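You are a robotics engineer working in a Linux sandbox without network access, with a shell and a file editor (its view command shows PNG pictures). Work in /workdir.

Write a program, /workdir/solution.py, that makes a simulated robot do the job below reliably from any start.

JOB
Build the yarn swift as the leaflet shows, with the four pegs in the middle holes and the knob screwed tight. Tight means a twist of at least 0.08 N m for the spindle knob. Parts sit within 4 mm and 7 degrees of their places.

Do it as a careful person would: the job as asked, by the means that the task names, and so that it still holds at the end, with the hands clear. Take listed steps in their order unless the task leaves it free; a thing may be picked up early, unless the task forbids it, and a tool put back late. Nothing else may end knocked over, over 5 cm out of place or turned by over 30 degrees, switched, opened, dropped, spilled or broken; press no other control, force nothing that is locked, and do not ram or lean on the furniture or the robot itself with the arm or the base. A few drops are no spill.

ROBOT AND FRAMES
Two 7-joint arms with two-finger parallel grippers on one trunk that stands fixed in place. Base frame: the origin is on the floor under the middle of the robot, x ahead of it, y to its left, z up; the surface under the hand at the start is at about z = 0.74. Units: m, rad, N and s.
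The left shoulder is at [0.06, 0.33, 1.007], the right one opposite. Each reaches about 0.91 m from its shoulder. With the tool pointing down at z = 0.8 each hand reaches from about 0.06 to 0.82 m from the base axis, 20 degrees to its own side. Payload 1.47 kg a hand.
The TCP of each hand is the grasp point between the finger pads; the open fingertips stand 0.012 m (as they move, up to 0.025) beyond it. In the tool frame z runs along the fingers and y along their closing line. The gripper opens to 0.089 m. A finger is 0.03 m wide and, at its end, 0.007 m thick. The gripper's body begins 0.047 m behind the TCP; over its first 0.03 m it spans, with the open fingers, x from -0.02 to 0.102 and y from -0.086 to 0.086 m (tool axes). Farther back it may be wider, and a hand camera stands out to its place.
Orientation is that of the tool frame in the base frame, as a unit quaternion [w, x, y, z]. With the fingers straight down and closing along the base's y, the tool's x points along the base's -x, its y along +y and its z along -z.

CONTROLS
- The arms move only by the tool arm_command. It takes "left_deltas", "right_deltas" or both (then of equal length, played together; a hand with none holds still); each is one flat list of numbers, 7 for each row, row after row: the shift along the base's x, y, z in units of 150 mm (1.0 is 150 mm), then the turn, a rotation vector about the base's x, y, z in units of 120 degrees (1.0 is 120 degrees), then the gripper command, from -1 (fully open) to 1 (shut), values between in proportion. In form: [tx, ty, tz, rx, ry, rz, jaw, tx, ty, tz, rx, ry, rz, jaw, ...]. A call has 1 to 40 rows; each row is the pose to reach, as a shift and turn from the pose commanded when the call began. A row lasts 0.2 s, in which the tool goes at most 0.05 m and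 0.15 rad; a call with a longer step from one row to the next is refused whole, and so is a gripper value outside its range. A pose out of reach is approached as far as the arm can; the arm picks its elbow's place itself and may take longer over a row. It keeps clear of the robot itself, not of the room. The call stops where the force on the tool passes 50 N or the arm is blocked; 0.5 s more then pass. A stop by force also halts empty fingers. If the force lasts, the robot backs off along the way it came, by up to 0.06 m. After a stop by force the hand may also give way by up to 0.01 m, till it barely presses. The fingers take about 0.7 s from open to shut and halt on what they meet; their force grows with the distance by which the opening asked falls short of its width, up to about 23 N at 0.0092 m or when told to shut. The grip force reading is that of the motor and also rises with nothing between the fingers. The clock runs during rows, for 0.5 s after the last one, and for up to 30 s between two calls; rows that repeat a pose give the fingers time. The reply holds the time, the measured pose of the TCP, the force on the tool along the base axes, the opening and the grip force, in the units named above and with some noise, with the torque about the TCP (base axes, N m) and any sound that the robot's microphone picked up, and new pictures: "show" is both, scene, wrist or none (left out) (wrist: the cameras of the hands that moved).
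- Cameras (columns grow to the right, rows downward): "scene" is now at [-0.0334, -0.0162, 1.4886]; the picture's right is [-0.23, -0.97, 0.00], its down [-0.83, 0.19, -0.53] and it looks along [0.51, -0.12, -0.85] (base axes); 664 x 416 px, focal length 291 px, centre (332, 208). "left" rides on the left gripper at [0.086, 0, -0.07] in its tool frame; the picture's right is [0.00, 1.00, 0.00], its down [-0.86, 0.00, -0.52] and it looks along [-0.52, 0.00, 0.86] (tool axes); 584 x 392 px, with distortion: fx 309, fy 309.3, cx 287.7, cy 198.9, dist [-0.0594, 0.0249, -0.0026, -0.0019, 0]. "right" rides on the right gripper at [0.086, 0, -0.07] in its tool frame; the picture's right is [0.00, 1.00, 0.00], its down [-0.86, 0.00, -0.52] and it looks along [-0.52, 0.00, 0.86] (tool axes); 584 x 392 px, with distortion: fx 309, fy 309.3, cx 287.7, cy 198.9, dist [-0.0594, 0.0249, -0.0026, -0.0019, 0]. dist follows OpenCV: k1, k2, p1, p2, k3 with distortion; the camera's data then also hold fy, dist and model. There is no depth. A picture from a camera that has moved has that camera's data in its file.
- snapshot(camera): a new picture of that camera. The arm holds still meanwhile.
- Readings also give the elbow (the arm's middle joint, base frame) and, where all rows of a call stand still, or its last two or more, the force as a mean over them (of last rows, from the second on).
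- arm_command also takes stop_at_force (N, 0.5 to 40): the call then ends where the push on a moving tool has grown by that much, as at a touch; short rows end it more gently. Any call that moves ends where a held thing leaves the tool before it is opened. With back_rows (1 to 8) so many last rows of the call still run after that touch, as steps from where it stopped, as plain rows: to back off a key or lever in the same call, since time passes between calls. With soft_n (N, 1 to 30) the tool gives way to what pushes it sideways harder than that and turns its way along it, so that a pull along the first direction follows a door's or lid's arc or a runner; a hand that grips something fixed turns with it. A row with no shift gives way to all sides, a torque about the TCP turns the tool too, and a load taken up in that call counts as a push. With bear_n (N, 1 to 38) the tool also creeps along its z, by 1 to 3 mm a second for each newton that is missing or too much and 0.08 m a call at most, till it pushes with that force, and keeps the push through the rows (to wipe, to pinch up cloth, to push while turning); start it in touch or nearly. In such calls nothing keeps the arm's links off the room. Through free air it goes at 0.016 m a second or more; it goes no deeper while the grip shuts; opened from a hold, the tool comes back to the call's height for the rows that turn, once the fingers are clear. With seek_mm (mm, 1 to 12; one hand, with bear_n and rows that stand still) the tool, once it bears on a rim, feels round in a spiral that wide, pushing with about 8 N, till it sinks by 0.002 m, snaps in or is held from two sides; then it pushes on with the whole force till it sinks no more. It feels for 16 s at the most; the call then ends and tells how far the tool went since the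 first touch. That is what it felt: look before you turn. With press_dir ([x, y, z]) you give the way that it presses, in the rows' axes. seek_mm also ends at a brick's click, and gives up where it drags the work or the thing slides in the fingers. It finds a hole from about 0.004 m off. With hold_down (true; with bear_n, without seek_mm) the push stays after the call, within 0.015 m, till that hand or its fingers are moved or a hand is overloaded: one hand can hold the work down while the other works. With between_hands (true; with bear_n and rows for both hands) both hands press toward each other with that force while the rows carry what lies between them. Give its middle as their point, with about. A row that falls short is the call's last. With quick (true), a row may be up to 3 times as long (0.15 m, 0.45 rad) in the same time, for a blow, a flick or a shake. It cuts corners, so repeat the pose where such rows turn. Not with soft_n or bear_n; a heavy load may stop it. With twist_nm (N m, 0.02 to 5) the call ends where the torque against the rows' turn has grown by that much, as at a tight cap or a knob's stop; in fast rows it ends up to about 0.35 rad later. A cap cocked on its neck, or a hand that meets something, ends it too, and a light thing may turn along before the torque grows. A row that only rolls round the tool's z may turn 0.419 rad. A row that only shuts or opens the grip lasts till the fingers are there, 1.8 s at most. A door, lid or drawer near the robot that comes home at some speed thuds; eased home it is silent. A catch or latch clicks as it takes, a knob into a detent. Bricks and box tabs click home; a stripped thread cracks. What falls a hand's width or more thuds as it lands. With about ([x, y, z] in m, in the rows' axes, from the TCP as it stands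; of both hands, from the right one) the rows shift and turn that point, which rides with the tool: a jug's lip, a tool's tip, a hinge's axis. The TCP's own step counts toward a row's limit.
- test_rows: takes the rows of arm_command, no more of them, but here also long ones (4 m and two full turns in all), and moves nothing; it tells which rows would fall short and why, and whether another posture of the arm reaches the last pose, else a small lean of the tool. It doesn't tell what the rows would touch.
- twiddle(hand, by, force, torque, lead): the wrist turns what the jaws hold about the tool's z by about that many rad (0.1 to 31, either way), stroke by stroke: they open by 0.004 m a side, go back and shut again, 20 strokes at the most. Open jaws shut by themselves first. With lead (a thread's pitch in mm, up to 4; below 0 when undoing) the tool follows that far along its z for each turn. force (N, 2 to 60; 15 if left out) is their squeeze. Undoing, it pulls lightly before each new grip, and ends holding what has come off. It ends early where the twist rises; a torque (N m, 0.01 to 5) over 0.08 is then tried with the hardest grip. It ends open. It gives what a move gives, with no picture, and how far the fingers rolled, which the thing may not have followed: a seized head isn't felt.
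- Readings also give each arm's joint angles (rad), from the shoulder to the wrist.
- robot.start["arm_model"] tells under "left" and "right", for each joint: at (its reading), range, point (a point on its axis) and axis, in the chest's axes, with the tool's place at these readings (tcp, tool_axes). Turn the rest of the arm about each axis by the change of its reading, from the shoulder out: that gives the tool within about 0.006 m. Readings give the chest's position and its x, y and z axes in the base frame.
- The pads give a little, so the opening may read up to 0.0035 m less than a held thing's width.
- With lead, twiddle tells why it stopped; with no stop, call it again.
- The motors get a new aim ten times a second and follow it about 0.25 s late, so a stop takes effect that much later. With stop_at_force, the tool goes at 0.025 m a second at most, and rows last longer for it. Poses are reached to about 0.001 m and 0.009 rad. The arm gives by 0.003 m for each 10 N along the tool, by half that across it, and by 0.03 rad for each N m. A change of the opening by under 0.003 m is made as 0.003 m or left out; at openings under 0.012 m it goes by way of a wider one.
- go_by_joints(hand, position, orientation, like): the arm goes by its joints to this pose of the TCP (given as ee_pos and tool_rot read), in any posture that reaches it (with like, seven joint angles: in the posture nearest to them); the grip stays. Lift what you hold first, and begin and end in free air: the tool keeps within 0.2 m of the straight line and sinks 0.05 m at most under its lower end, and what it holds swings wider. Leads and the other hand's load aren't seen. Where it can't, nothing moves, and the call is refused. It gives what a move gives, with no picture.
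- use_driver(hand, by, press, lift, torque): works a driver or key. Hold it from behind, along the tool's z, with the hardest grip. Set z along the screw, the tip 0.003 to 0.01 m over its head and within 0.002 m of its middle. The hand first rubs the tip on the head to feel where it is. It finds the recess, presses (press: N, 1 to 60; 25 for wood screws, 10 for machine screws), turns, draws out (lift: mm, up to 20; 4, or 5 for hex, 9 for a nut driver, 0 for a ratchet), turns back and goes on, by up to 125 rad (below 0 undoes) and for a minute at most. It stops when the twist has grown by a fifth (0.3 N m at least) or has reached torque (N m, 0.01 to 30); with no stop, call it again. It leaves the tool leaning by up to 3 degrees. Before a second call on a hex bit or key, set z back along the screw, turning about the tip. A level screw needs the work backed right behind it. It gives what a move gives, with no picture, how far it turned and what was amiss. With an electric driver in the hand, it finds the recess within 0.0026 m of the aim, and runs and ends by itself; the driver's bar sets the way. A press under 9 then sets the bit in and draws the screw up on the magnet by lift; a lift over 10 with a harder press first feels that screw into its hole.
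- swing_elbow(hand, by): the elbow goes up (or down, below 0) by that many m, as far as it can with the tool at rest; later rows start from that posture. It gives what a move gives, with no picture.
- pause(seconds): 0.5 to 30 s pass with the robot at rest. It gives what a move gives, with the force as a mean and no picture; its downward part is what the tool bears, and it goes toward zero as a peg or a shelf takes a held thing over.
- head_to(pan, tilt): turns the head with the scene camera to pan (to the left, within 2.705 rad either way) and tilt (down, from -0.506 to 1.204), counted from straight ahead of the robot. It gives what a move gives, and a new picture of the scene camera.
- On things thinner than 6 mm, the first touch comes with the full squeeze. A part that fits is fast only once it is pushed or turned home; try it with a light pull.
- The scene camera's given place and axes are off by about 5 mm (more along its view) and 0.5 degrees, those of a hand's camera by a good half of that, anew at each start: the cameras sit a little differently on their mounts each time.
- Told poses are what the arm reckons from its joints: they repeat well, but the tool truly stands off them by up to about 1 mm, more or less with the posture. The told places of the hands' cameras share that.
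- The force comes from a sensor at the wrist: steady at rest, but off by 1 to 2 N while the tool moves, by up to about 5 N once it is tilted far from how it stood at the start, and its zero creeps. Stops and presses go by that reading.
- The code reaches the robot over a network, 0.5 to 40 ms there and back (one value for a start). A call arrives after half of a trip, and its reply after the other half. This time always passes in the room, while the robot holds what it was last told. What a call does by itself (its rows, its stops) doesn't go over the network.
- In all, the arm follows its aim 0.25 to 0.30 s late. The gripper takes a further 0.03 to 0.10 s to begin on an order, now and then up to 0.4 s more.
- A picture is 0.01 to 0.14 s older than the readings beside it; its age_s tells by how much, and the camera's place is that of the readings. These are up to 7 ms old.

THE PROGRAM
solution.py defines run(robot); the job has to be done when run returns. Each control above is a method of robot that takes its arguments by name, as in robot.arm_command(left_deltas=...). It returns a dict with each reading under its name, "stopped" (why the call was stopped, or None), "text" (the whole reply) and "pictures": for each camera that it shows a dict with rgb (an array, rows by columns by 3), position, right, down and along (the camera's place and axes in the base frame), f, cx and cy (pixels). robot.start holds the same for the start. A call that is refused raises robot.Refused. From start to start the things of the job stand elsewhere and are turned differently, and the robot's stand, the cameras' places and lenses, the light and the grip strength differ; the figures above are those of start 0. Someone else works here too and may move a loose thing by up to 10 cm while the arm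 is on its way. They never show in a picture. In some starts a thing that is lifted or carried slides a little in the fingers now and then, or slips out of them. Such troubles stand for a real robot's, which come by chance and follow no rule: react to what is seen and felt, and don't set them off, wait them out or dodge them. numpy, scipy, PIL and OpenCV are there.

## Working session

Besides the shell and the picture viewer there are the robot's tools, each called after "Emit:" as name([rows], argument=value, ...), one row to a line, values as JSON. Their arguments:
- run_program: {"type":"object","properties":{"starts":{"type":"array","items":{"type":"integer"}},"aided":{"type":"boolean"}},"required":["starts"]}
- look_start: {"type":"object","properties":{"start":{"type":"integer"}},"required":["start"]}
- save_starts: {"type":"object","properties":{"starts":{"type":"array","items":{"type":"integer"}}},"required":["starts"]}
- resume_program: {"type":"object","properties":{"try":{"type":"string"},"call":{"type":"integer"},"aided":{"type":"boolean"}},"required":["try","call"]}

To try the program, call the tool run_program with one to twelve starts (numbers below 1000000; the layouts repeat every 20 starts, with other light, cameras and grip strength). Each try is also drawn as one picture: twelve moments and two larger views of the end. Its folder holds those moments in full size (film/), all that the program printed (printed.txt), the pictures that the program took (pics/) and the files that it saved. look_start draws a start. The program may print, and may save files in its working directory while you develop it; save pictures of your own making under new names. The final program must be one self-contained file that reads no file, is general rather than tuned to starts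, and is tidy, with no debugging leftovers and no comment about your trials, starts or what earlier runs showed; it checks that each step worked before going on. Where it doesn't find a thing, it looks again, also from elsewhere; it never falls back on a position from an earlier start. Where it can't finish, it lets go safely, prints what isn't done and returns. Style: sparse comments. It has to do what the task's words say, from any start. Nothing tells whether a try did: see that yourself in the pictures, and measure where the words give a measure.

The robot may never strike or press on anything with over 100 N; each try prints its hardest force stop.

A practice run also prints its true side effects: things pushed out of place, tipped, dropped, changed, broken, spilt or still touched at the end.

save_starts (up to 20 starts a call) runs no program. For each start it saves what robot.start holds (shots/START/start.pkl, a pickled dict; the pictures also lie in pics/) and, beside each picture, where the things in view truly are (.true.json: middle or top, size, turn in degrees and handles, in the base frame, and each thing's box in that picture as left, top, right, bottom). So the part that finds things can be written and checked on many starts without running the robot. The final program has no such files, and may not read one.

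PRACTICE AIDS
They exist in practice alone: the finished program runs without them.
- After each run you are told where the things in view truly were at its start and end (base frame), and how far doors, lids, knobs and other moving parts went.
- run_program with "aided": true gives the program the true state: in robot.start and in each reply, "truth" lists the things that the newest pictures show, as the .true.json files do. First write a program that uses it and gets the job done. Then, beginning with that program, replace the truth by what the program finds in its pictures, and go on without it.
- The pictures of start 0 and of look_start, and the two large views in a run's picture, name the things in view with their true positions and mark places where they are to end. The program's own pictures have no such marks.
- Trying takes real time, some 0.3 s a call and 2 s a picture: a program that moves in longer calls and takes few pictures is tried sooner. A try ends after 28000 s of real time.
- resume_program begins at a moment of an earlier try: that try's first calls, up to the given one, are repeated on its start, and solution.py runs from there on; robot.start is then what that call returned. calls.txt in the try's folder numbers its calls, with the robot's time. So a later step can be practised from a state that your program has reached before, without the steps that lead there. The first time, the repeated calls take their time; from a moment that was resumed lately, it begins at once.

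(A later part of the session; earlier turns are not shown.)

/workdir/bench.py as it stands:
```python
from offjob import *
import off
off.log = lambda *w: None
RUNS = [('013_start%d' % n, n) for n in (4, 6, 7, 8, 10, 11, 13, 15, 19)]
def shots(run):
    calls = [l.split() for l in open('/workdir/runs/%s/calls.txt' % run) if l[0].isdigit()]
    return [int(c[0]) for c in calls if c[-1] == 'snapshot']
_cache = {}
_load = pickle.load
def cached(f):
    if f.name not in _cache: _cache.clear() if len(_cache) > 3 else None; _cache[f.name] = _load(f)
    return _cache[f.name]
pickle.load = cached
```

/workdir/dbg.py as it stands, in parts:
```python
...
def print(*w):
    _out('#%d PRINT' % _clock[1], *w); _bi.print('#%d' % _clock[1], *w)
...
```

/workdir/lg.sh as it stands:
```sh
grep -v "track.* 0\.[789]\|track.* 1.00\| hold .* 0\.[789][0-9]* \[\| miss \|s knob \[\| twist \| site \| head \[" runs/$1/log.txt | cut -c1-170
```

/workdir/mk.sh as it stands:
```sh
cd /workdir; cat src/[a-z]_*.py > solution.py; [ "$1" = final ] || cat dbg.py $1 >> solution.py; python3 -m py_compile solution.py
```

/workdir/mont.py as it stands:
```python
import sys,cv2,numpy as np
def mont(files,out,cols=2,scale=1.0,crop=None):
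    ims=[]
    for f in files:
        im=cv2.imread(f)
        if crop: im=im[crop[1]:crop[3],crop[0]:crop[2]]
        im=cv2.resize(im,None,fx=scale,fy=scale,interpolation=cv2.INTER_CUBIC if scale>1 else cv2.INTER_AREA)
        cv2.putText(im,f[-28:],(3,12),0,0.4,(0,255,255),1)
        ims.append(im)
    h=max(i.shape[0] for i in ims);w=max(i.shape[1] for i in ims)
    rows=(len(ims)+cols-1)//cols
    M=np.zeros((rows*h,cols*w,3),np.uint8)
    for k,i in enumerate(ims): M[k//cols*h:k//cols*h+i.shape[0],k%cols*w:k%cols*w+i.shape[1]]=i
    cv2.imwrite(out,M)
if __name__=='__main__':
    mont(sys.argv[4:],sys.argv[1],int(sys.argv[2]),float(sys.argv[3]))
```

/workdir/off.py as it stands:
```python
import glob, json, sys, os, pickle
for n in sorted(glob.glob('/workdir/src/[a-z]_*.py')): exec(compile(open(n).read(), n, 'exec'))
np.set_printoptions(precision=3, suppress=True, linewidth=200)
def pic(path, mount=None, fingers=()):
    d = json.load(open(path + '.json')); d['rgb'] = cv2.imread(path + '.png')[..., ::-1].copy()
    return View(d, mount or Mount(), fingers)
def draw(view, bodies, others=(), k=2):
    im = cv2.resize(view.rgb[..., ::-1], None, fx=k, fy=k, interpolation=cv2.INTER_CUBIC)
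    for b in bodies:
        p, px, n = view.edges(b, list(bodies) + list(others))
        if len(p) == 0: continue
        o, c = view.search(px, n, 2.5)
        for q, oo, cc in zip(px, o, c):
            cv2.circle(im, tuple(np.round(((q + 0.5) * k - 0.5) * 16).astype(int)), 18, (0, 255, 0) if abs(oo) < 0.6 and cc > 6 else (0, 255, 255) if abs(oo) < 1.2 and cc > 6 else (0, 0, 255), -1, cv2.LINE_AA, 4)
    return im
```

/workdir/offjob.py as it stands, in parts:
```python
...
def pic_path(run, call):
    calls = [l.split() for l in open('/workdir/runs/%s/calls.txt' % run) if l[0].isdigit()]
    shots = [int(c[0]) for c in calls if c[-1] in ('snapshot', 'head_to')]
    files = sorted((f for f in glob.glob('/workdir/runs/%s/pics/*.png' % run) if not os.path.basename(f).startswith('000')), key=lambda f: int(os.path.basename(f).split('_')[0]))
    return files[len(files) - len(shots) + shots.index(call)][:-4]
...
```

Emit:
run_program(starts=[12,14,16,18])

```text
start 12: the program ran to its end; ended at 985 s after 474 calls; force stops 0; side effects: none; picture: runs/026_start12/film.png
truly, at the start (base frame, m): 
truly, at the end (base frame, m): spindle foot middle [0.495, -0.043, 0.772], turned -41.0 degrees; cross foot middle [0.496, -0.043, 0.749], turned 49.0 degrees; spacer ring middle [0.496, -0.043, 0.768], turned -123.0 degrees; swift arm middle [0.495, -0.043, 0.786], turned -41.0 degrees; swift arm middle [0.541, -0.239, 0.748], turned -164.0 degrees; yarn peg middle [0.627, -0.317, 0.792], turned -97.0 degrees; yarn peg middle [0.62, -0.372, 0.792], turned -97.0 degrees; yarn peg middle [0.682, -0.324, 0.792], turned -97.0 degrees; yarn peg middle [0.675, -0.379, 0.792], turned -97.0 degrees; spindle knob middle [0.483, -0.361, 0.751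], turned -20.0 degrees; pen blank middle [0.523, -0.477, 0.762], turned -90.0 degrees; pen blank middle [0.523, -0.533, 0.762], turned -90.0 degrees; pen rest middle [0.554, -0.505, 0.75], turned -90.0 degrees; pen block middle [0.584, -0.675, 0.759], turned -90.0 degrees
#78 put the ring on: the ring slipped out of the fingers
#144 put the upper arm on: the upper arm slipped out of the fingers
#190 put the upper arm on: the upper arm doesn't go home
#236 put the upper arm on: the upper arm doesn't go home
#282 put the upper arm on: the upper arm doesn't go home
#328 put the upper arm on: the upper arm doesn't go home
#374 put the upper arm on: the upper arm doesn't go home
#420 put the upper arm on: the upper arm doesn't go home
#466 put the upper arm on: the upper arm doesn't go home
#474 Not done: put the upper arm on

start 14: the program ran to its end; ended at 274 s after 145 calls; force stops 0; side effects: none; picture: runs/026_start14/film.png
truly, at the start (base frame, m): 
truly, at the end (base frame, m): spindle foot middle [0.447, -0.043, 0.772], turned -92.0 degrees; cross foot middle [0.447, -0.043, 0.749], turned -2.0 degrees; spacer ring middle [0.447, -0.043, 0.768], turned 179.0 degrees; swift arm middle [0.447, -0.043, 0.786], turned -91.0 degrees; swift arm middle [0.447, -0.043, 0.786], turned 179.0 degrees; yarn peg middle [0.434, -0.296, 0.792], turned -71.0 degrees; yarn peg middle [0.452, -0.349, 0.792], turned -71.0 degrees; yarn peg middle [0.487, -0.277, 0.792], turned -71.0 degrees; yarn peg middle [0.505, -0.33, 0.792], turned -71.0 degrees; spindle knob middle [0.372, -0.276, 0.751], turned 173.0 degrees; pen blank middle [0.423, -0.483, 0.762], turned -90.0 degrees; end knob middle [0.354, -0.595, 0.747], turned -90.0 degrees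; pen blank middle [0.423, -0.427, 0.762], turned -90.0 degrees; pen rest middle [0.454, -0.455, 0.75], turned -90.0 degrees; end knob middle [0.354, -0.655, 0.747], turned -90.0 degrees; pen block middle [0.484, -0.625, 0.759], turned -90.0 degrees
#36 put the cross foot on: the cross foot slipped out of the fingers
#113 put the upper arm on: the upper arm slipped out of the fingers
#145 The yarn swift is built.

start 16: the program ran to its end; ended at 1585 s after 769 calls; force stops 0; side effects: none; picture: runs/026_start16/film.png
truly, at the start (base frame, m): 
truly, at the end (base frame, m): spindle foot middle [0.39, 0.061, 0.772], turned -30.0 degrees; cross foot middle [0.39, 0.061, 0.749], turned 60.0 degrees; spacer ring middle [0.39, 0.061, 0.768], turned -113.0 degrees; swift arm middle [0.39, 0.061, 0.786], turned -30.0 degrees; swift arm middle [0.485, 0.312, 0.755], turned 4.0 degrees; yarn peg middle [0.413, -0.231, 0.792], turned -102.0 degrees; yarn peg middle [0.401, -0.286, 0.792], turned -102.0 degrees; yarn peg middle [0.467, -0.243, 0.792], turned -102.0 degrees; yarn peg middle [0.456, -0.298, 0.792], turned -102.0 degrees; spindle knob middle [0.316, -0.25, 0.751], turned 138.0 degrees; end knob middle [0.354, -0.545, 0.747], turned -90.0 degrees; pen blank middle [0.423, -0.433, 0.762], turned -90.0 degrees; end knob middle [0.354, -0.605, 0.747], turned -90.0 degrees; pen blank middle [0.423, -0.377, 0.762], turned -90.0 degrees; pen rest middle [0.454, -0.405, 0.75], turned -90.0 degrees; pen block middle [0.484, -0.575, 0.759], turned -90.0 degrees
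#89 put the ring on: the ring slipped out of the fingers
#153 put the upper arm on: the upper arm slipped out of the fingers
#237 find the upper arm: the upper arm can't be found
#311 find the upper arm: the upper arm can't be found
#383 find the upper arm: the upper arm can't be found
#458 find the upper arm: the upper arm can't be found
#537 find the upper arm: the upper arm can't be found
#612 find the upper arm: the upper arm can't be found
#692 find the upper arm: the upper arm can't be found
#768 find the upper arm: the upper arm can't be found
#769 Not done: find the upper arm; put the upper arm on

start 18: the program ran to its end; ended at 1591 s after 662 calls; force stops 0; side effects: none; picture: runs/026_start18/film.png
truly, at the start (base frame, m): spindle foot middle [0.609, -0.076, 0.772], turned -19.0 degrees; cross foot middle [0.641, -0.189, 0.749], turned 0.0 degrees; spacer ring middle [0.469, -0.255, 0.75], turned 89.0 degrees; swift arm middle [0.581, 0.119, 0.748], turned -8.0 degrees; swift arm middle [0.592, 0.257, 0.748], turned -13.0 degrees; yarn peg middle [0.659, -0.257, 0.792], turned -101.0 degrees; yarn peg middle [0.648, -0.312, 0.792], turned -101.0 degrees; yarn peg middle [0.714, -0.269, 0.792], turned -101.0 degrees; yarn peg middle [0.702, -0.324, 0.792], turned -101.0 degrees; spindle knob middle [0.48, -0.374, 0.751], turned 96.0 degrees; end knob middle [0.504, -0.655, 0.747], turned -90.0 degrees; end knob middle [0.504, -0.595, 0.747], turned -90.0 degrees
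truly, at the end (base frame, m): spindle foot middle [0.533, -0.077, 0.772], turned 50.0 degrees; cross foot middle [0.543, -0.121, 0.774], turned -60.0 degrees; spacer ring middle [0.469, -0.255, 0.75], turned 89.0 degrees; swift arm middle [0.581, 0.119, 0.748], turned -8.0 degrees; swift arm middle [0.592, 0.257, 0.748], turned -13.0 degrees; yarn peg middle [0.659, -0.257, 0.792], turned -101.0 degrees; yarn peg middle [0.648, -0.312, 0.792], turned -101.0 degrees; yarn peg middle [0.714, -0.269, 0.792], turned -101.0 degrees; yarn peg middle [0.702, -0.324, 0.792], turned -101.0 degrees; spindle knob middle [0.48, -0.374, 0.751], turned 96.0 degrees; pen blank middle [0.573, -0.483, 0.762], turned -90.0 degrees; pen blank middle [0.573, -0.427, 0.762], turned -90.0 degrees; pen rest middle [0.604, -0.455, 0.75], turned -90.0 degrees
truly, parts that move: door lever turns from 0 (shut) to 40 (open) degrees: -0 at the start, -0 to -0 on the way, -0 at the end
#56 put the cross foot on: the cross foot slipped out of the fingers
#142 find the cross foot: the cross foot can't be found
#229 find the cross foot: the cross foot can't be found
#308 find the cross foot: the cross foot can't be found
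#398 find the cross foot: the cross foot can't be found
#492 find the cross foot: the cross foot can't be found
#584 find the cross foot: the cross foot can't be found
#657 put the cross foot on: no way to take the cross foot
#662 Not done: map the free space; put the cross foot on; put the ring on; put the lower arm on; put the upper arm on
```

```bash
cd /workdir; sh lg.sh 026_start12 | sed -n '1p;/#144/,/#236/p' | head -60; echo; sh lg.sh 026_start16 | sed -n '/INJECT drop upper/,$p' | head -30; echo; sh lg.sh 026_start18 | sed -n '/INJECT/,$p' | head -30; python3 - <<'E'
from offjob import *
from mont import mont
from bench import shots
def near(run,c): return min(shots(run),key=lambda s:abs(s-c))
mont([pic_path(r,near(r,c))+'.png' for r,c in (('026_start12',148),('026_start12',150),('026_start12',175),('026_start16',157),('026_start16',163),('026_start16',167),('026_start18',60),('026_start18',66),('026_start18',70))],'v/a.png',3,0.9)
E
```

```text
[('spindle foot', 0.9074057603048511), ('ring', 0.42683404928651325), ('upper arm', 0.8416830142427278)]
#144 PRINT put the upper arm on: the upper arm slipped out of the fingers
#144 252s step let go
#146 255s step find the upper arm
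#148 259s sought 1 1.574 [641.66  -3.32 737.78] [-0.02 -0.01  1.  ]
   [82] track knob 0.00 [ 483.3 -360.9  740. ] -0.0
   [83] track knob 0.30 [ 561.5 -504.8  740. ] -0.0
#150 262s sought 2 1.599 [641.11  -4.61 740.01] [-0.01 -0.    1.  ]
#150 262s step map the free space
#152 270s step put the upper arm on
#152 270s plan upper arm 0.372 right [ 0.66 -0.04  0.77] -1.137 0.0
   [88] track holder+4 0.64 [ 650.6 -346.6  740. ] 83.0
   [89] track holder+4 0.64 [ 650.6 -346.5  740. ] 83.0
#163 285s hold upper arm 0.695 [38.4   0.91 27.05] [ 0.03 -0.03  0.22] 0.121
   [97] track upper arm 0.69 [491.  -50.7 801.1] 47.7
#167 292s hold upper arm 0.687 [38.95 -0.3  27.1 ] [ 0.02 -0.09  0.21] 0.033
#169 296s lowered 15.126 [-0.2  0.  -0.6] True
#171 306s lowered 7.926 [-0.1 -0.3  0.9] True
#173 315s lowered 7.726 [ 0.  -0.3  2. ] True
#177 319s lowered 8.069 [-0.4  0.   0.8] True
#179 328s lowered 7.969 [-1.3 -0.3  2.1] True
#181 335s lowered 7.969 [-0.1 -0.1  1.3] True
#185 340s lowered 8.114 [-0.3 -0.2  0.7] True
#187 348s lowered 7.814 [-0.5 -0.4  2. ] True
#189 358s lowered 7.614 [-0.3 -0.3  2.3] True
#190 PRINT put the upper arm on: the upper arm doesn't go home
#190 359s step let go
   [104] track upper arm 0.69 [ 520.1 -259.3  772.4] 15.0
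#192 362s hold upper arm 0.692 [39.14 -0.31 26.17] [ 0.03 -0.78  0.06] 0.657
#197 372s step put the upper arm on
#197 372s plan upper arm 0.337 right [ 0.48 -0.27  0.77] -2.878 0.003
   [110] track upper arm 0.69 [ 520.3 -258.5  765. ] 14.8
#209 388s hold upper arm 0.691 [38.08 -0.25 27.5 ] [-0.02 -0.05 -0.2 ] 0.017
   [112] track upper arm 0.69 [491.1 -50.8 825.5] 48.0
#211 391s hold upper arm 0.691 [38.29  0.18 26.77] [-0.01 -0.1  -0.2 ] 0.141
   [115] track upper arm 0.64 [492.5 -50.8 800.6] 47.9
#213 394s hold upper arm 0.644 [38.56  0.48 27.18] [-0.02 -0.06 -0.2 ] 0.071
#215 398s lowered 15.61 [-0.3 -0.1  0.9] True
#217 408s lowered 8.01 [-0.1 -0.1  0.9] True
#219 416s lowered 7.91 [-0.8 -0.6  1.9] True
   [118] track upper arm 0.69 [492.4 -50.7 789.8] 48.1
#221 418s hold upper arm 0.691 [38.62  0.45 27.17] [-0.01 -0.22 -0.2 ] 0.199
#223 421s lowered 7.56 [-0.2 -0.1  0.7] True
#225 430s lowered 7.56 [-0.9 -0.5  2.3] True
#227 439s lowered 7.46 [-0.4 -0.3  2.1] True
#231 444s lowered 8.271 [-0.6 -0.4  0.9] True
#233 453s lowered 7.971 [-1.  -0.1  1.9] True
#235 462s lowered 7.771 [0.1 0.1 1.5] True
#236 PRINT put the upper arm on: the upper arm doesn't go home


INJECT drop cross foot [ 0.5  -0.06  0.85]
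#56 PRINT put the cross foot on: the cross foot slipped out of the fingers
#56 110s step let go
#58 113s step find the cross foot
#60 116s sought 1 0.0 [530.2  -79.92 825.43] [-0.  0.  1.]
#64 126s sought 1 0.0 [530.2  -79.92 825.43] [-0.  0.  1.]
#66 131s sought 1 0.0 [530.2  -79.92 825.43] [-0.  0.  1.]
#68 136s sought 1 0.0 [530.2  -79.92 825.43] [-0.  0.  1.]
   [54] track spindle foot 0.69 [533.  -76.9 739.7] -130.1
   [55] track spindle foot 0.69 [533.  -76.9 739.7] -130.1
#70 142s sought 1 0.0 [530.2  -79.92 825.43] [-0.  0.  1.]
   [57] track knob 0.00 [ 481.2 -375.2  740. ] -0.0
   [58] track knob 0.20 [ 584.5 -441.3  739.3] -0.0
#73 150s sought 1 0.0 [530.2  -79.92 825.43] [-0.  0.  1.]
#75 154s sought 1 0.0 [530.2  -79.92 825.43] [-0.  0.  1.]
#78 165s sought 1 0.0 [530.2  -79.92 825.43] [-0.  0.  1.]
#80 170s sought 1 0.0 [530.2  -79.92 825.43] [-0.  0.  1.]
#82 176s sought 1 0.0 [530.2  -79.92 825.43] [-0.  0.  1.]
#84 179s sought 1 0.0 [530.2  -79.92 825.43] [-0.  0.  1.]
   [76] track ring 0.67 [ 467.9 -255.7  739.9] -0.0
   [77] track ring 0.67 [ 467.9 -255.7  739.9] -0.0
#86 184s sought 1 0.0 [530.2  -79.92 825.43] [-0.  0.  1.]
   [82] track lower arm 0.69 [580.8 118.2 739.8] 171.8
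   [83] track lower arm 0.69 [580.8 118.2 739.8] 171.8
   [85] track spindle foot 0.63 [532.1 -78.2 739.6] -130.2
#88 189s sought 1 0.0 [530.2  -79.92 825.43] [-0.  0.  1.]
   [87] track ring 0.00 [ 468.2 -256.   740. ] -0.0
   [88] track ring 0.00 [ 468.2 -256.   740. ] -0.0
#90 195s sought 1 0.0 [530.2  -79.92 825.43] [-0.  0.  1.]
   [92] track holder+4 0.00 [ 679.9 -291.6  739.9] 78.4
```

View /workdir/v/a.png

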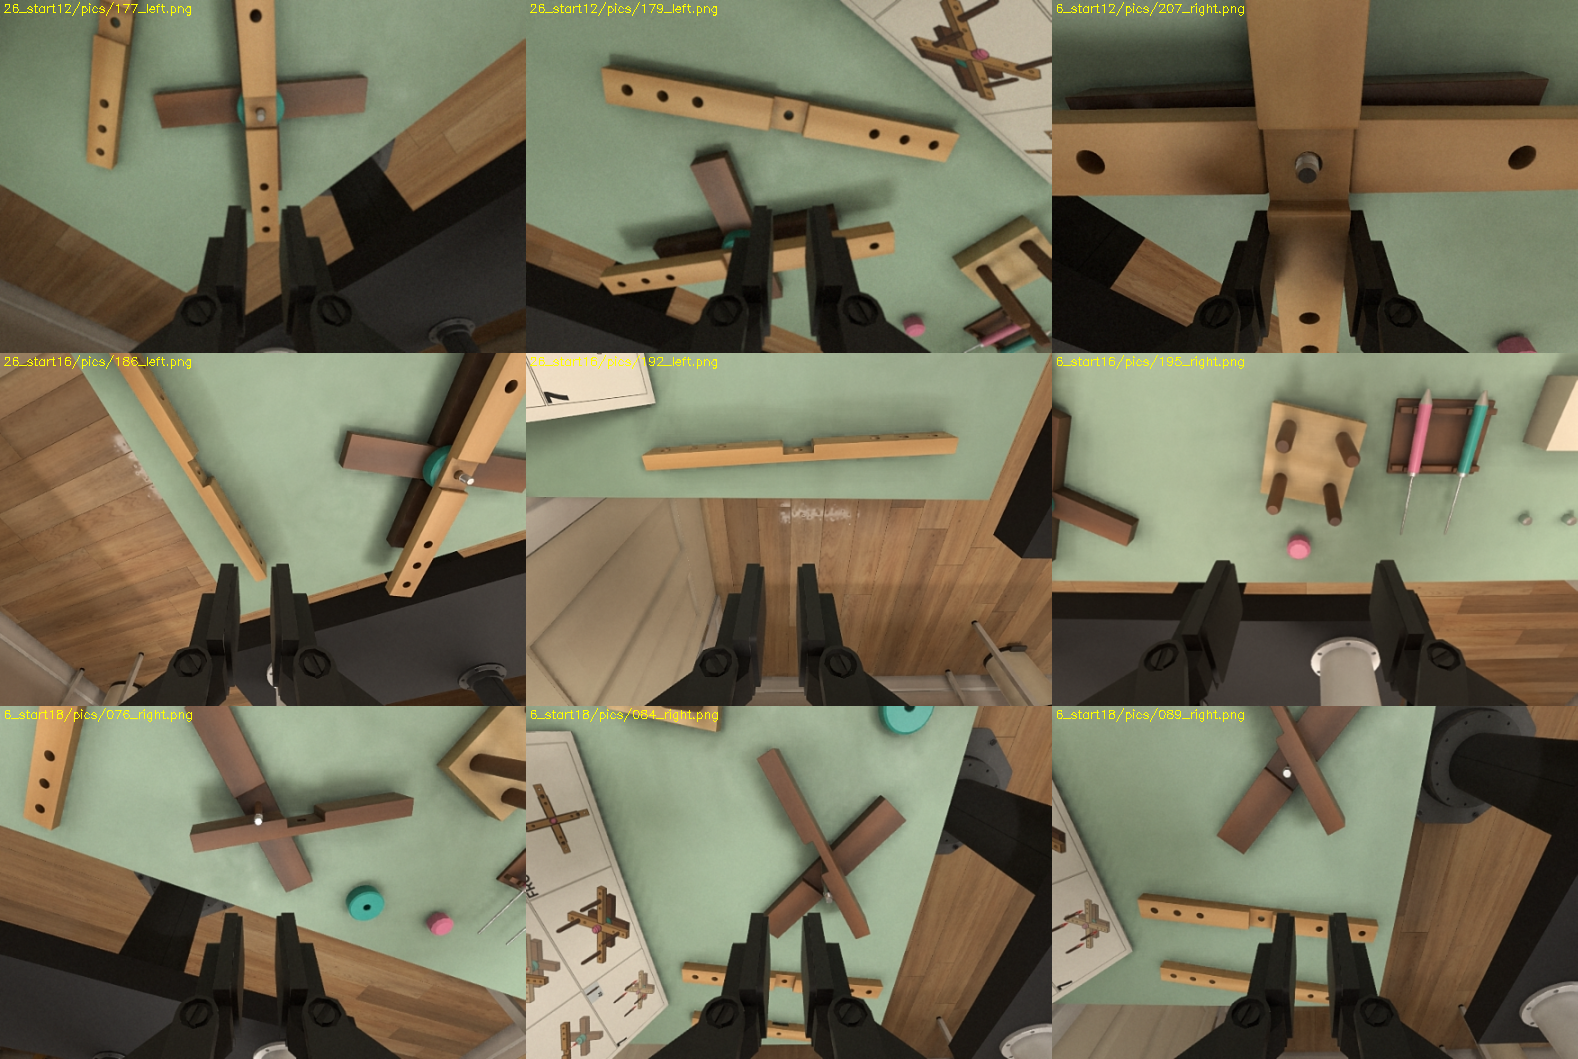

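```bash
cd /workdir && for r in runs/0{02,03,04,11,12,13,15}_*; do echo "$r: $(grep -h 'slipped\|thud' $r/printed.txt $r/log.txt 2>/dev/null | sort -u | cut -c1-90 | head -4 | tr '\n' '|')"; done; sh lg.sh 026_start14 | grep -A4 INJECT; grep -h INJECT runs/026*/log.txt; grep -a -A6 "INJECT" runs/026_start16/log.txt | head -30
```

```text
runs/002_start0: 
runs/003_start5: 
runs/004_start9: 
runs/011_start0: 
runs/011_start1: 
runs/012_start0: 
runs/012_start1: #32 PRINT lay the spindle foot: the spindle foot slipped out of the fingers|#32 lay the spindle foot: the spindle foot slipped out of the fingers|
runs/012_start2: 
runs/012_start3: 
runs/013_start10: 
runs/013_start11: 
runs/013_start13: #134 PRINT put the upper arm on: the upper arm slipped out of the fingers|#134 put the upper arm on: the upper arm slipped out of the fingers|#96 PRINT put the lower arm on: the lower arm slipped out of the fingers|#96 put the lower arm on: the lower arm slipped out of the fingers|
runs/013_start15: 
runs/013_start17: 
runs/013_start19: #108 PRINT put the upper arm on: the upper arm slipped out of the fingers|#108 put the upper arm on: the upper arm slipped out of the fingers|
runs/013_start4: 
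runs/013_start6: 
runs/013_start7: 
runs/013_start8: 
runs/015_start11: #139 PRINT put the upper arm on: the upper arm slipped out of the fingers|#139 put the upper arm on: the upper arm slipped out of the fingers|
runs/015_start17: 
runs/015_start19: #373 PRINT set a peg: the peg slipped out of the fingers|#373 set a peg: the peg slipped out of the fingers|
runs/015_start8: 
INJECT drop cross foot [ 0.51 -0.05  0.85]
#36 PRINT put the cross foot on: the cross foot slipped out of the fingers
#36 83s step let go
#38 86s step find the cross foot
   [38] track ring 0.00 [ 273.1 -285.1  740. ] -0.0
--
INJECT drop upper arm [ 0.42 -0.01  0.85]
#113 PRINT put the upper arm on: the upper arm slipped out of the fingers
#113 212s step let go
#115 214s step find the upper arm
   [77] track spindle foot+3 0.61 [446.3 -43.5 739.5] 88.5
INJECT drop ring [ 0.45 -0.2   0.83]
INJECT drop upper arm [0.52 0.01 0.85]
INJECT drop cross foot [ 0.51 -0.05  0.85]
INJECT drop upper arm [ 0.42 -0.01  0.85]
INJECT drop ring [ 0.45 -0.07  0.82]
INJECT drop cross foot [ 0.5  -0.06  0.85]
INJECT drop ring [ 0.45 -0.07  0.82]
#89 PRINT put the ring on: the ring slipped out of the fingers
#89 160s step let go
#91 162s step find the ring
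   [61] track knob 0.91 [ 315.1 -250.7  740. ] -0.0
   [62] track holder+4 0.88 [ 433.6 -264.7  740.3] 78.3
   [63] track spindle foot+1 0.98 [389.1  60.9 740.1] 150.3
```

```bash
cd /workdir && python3 - <<'E'
import glob,os
from mont import mont
out=[]
for run,c in (('012_start1',32),('013_start13',96),('013_start13',134),('013_start19',108),('015_start11',139)):
    calls = [l.split() for l in open('runs/%s/calls.txt' % run) if l[0].isdigit()]
    shots = [int(x[0]) for x in calls if x[-1] in ('snapshot', 'head_to')]
    files = sorted((f for f in glob.glob('runs/%s/pics/*.png' % run) if not os.path.basename(f).startswith('000')), key=lambda f: int(os.path.basename(f).split('_')[0]))
    k=[i for i,s in enumerate(shots) if s>c][0]; o=len(files)-len(shots)
    print(run,[ ' '.join(x) for x in calls if c-3<=int(x[0])<=c])
    out+=[files[o+k-1],files[o+k],files[o+k+1]]
mont(out,'v/a.png',3,0.7)
E
for r in 012_start1:32 013_start13:96 013_start13:134 013_start19:108 015_start11:139; do grep -a -B4 -A4 "#${r#*:} PRINT" runs/${r%:*}/log.txt | cut -c1-140; echo; done
```

```text
012_start1 ['29 75.1 s arm_command', '30 77.0 s arm_command', '31 77.1 s snapshot', '32 80.5 s arm_command']
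013_start13 ['93 180.7 s arm_command', '94 182.6 s arm_command', '95 182.6 s snapshot', '96 184.7 s arm_command']
013_start13 ['131 241.4 s arm_command', '132 241.4 s snapshot', '133 242.7 s arm_command', '134 244.3 s arm_command']
013_start19 ['105 192.4 s arm_command', '106 192.4 s snapshot', '107 193.6 s arm_command', '108 195.0 s arm_command']
015_start11 ['136 233.9 s arm_command', '137 234.0 s snapshot', '138 235.2 s arm_command', '139 236.9 s arm_command']
   [26] track spindle foot 0.82 [596.6  53.3 740.4] 73.1
   [27] track spindle foot 0.90 [596.5  53.3 765.4] 73.1
#31 77s hold spindle foot 0.896 [39.46 -1.17 26.91] [ 0.05 -0.1   0.19]
   !! 32 arm_command ['stopped in row 13 (right hand): the held thing left the tool; the commanded pose is now the measured one']
#32 PRINT lay the spindle foot: the spindle foot slipped out of the fingers
#34 83s step find the spindle foot
   [28] track spindle foot 0.93 [503.5  -0.3 740.6] 2.0
#38 92s step lay the spindle foot
#38 92s site 0 0.504 -0.0 1.987 0.039 0.048 0.02 0.326 2.343

   [64] track lower arm 0.96 [397.9 297.5 739.8] 0.5
   [65] track lower arm 0.91 [398.  298.2 764.8] 0.2
#95 183s hold lower arm 0.906 [39.2  -0.63 26.7 ] [-0.03 -0.04 -0.22]
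   !! 96 arm_command ['stopped in row 8 (left hand): the held thing left the tool; the commanded pose is now the measured one']
#96 PRINT put the lower arm on: the lower arm slipped out of the fingers
#96 185s step let go
#98 188s step find the lower arm
   [66] track lower arm 0.11 [403.7 183.4 739.9] -27.5
   [67] track lower arm 0.98 [397.3 236.7 739.7] -3.1

   [81] track upper arm 0.96 [377.8 363.7 739.6] 1.7
   [82] track upper arm 0.96 [377.9 363.7 739.8] 1.7
   [83] track upper arm 0.93 [378.  363.7 739.8] 1.7
   !! 134 arm_command ['stopped in row 7 (left hand): the held thing left the tool; the commanded pose is now the measured one']
#134 PRINT put the upper arm on: the upper arm slipped out of the fingers
#134 244s step let go
#136 247s step find the upper arm
   [84] track upper arm 0.97 [377.7 361.4 739.8] 0.5
#140 254s step put the upper arm on

   [69] track upper arm 0.96 [593.4 198.4 739.6] 171.3
   [70] track upper arm 0.96 [593.1 198.1 740.1] 171.3
   [71] track upper arm 0.94 [593.1 198.2 739.9] 171.3
   !! 108 arm_command ['stopped in row 6 (left hand): the held thing left the tool; the commanded pose is now the measured one']
#108 PRINT put the upper arm on: the upper arm slipped out of the fingers
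#108 195s step let go
#110 198s step find the upper arm
   [72] track upper arm 0.96 [592.8 199.  740. ] 171.7
#114 206s step put the upper arm on

   [94] track upper arm 0.96 [497.7 270.2 740. ] 0.8
   [95] track upper arm 0.96 [497.7 270.5 740. ] 0.8
   [96] track upper arm 0.91 [498.  270.4 740. ] 0.8
   !! 139 arm_command ['stopped in row 7 (left hand): the held thing left the tool; the commanded pose is now the measured one']
#139 PRINT put the upper arm on: the upper arm slipped out of the fingers
#139 237s step let go
#141 240s step find the upper arm
   [97] track spindle foot+3 0.93 [472.1 -11.3 739.6] 29.4
   [98] track upper arm 0.00 [471.6 -11.4 778.6] 119.2
```

View /workdir/v/a.png

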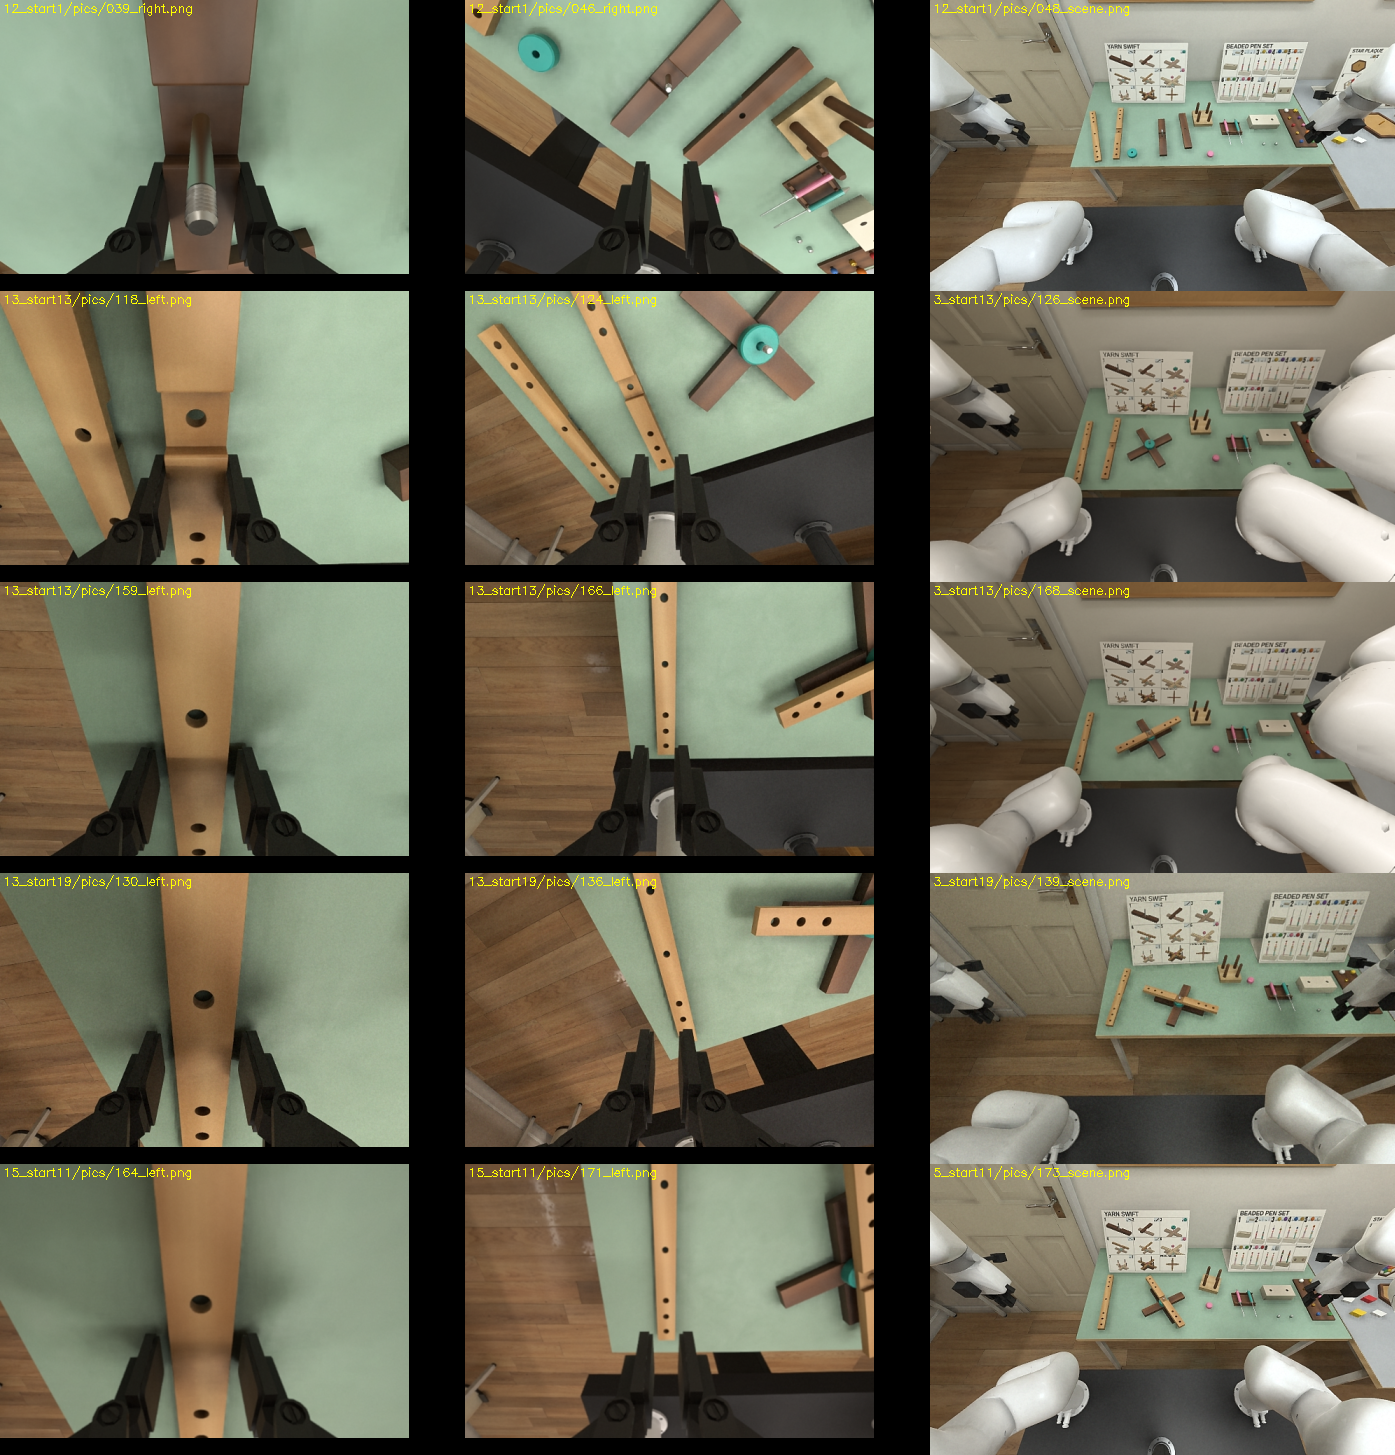

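```bash
cd /workdir && sh mk.sh && cp -r src src_027
```

```text
(no output)
```

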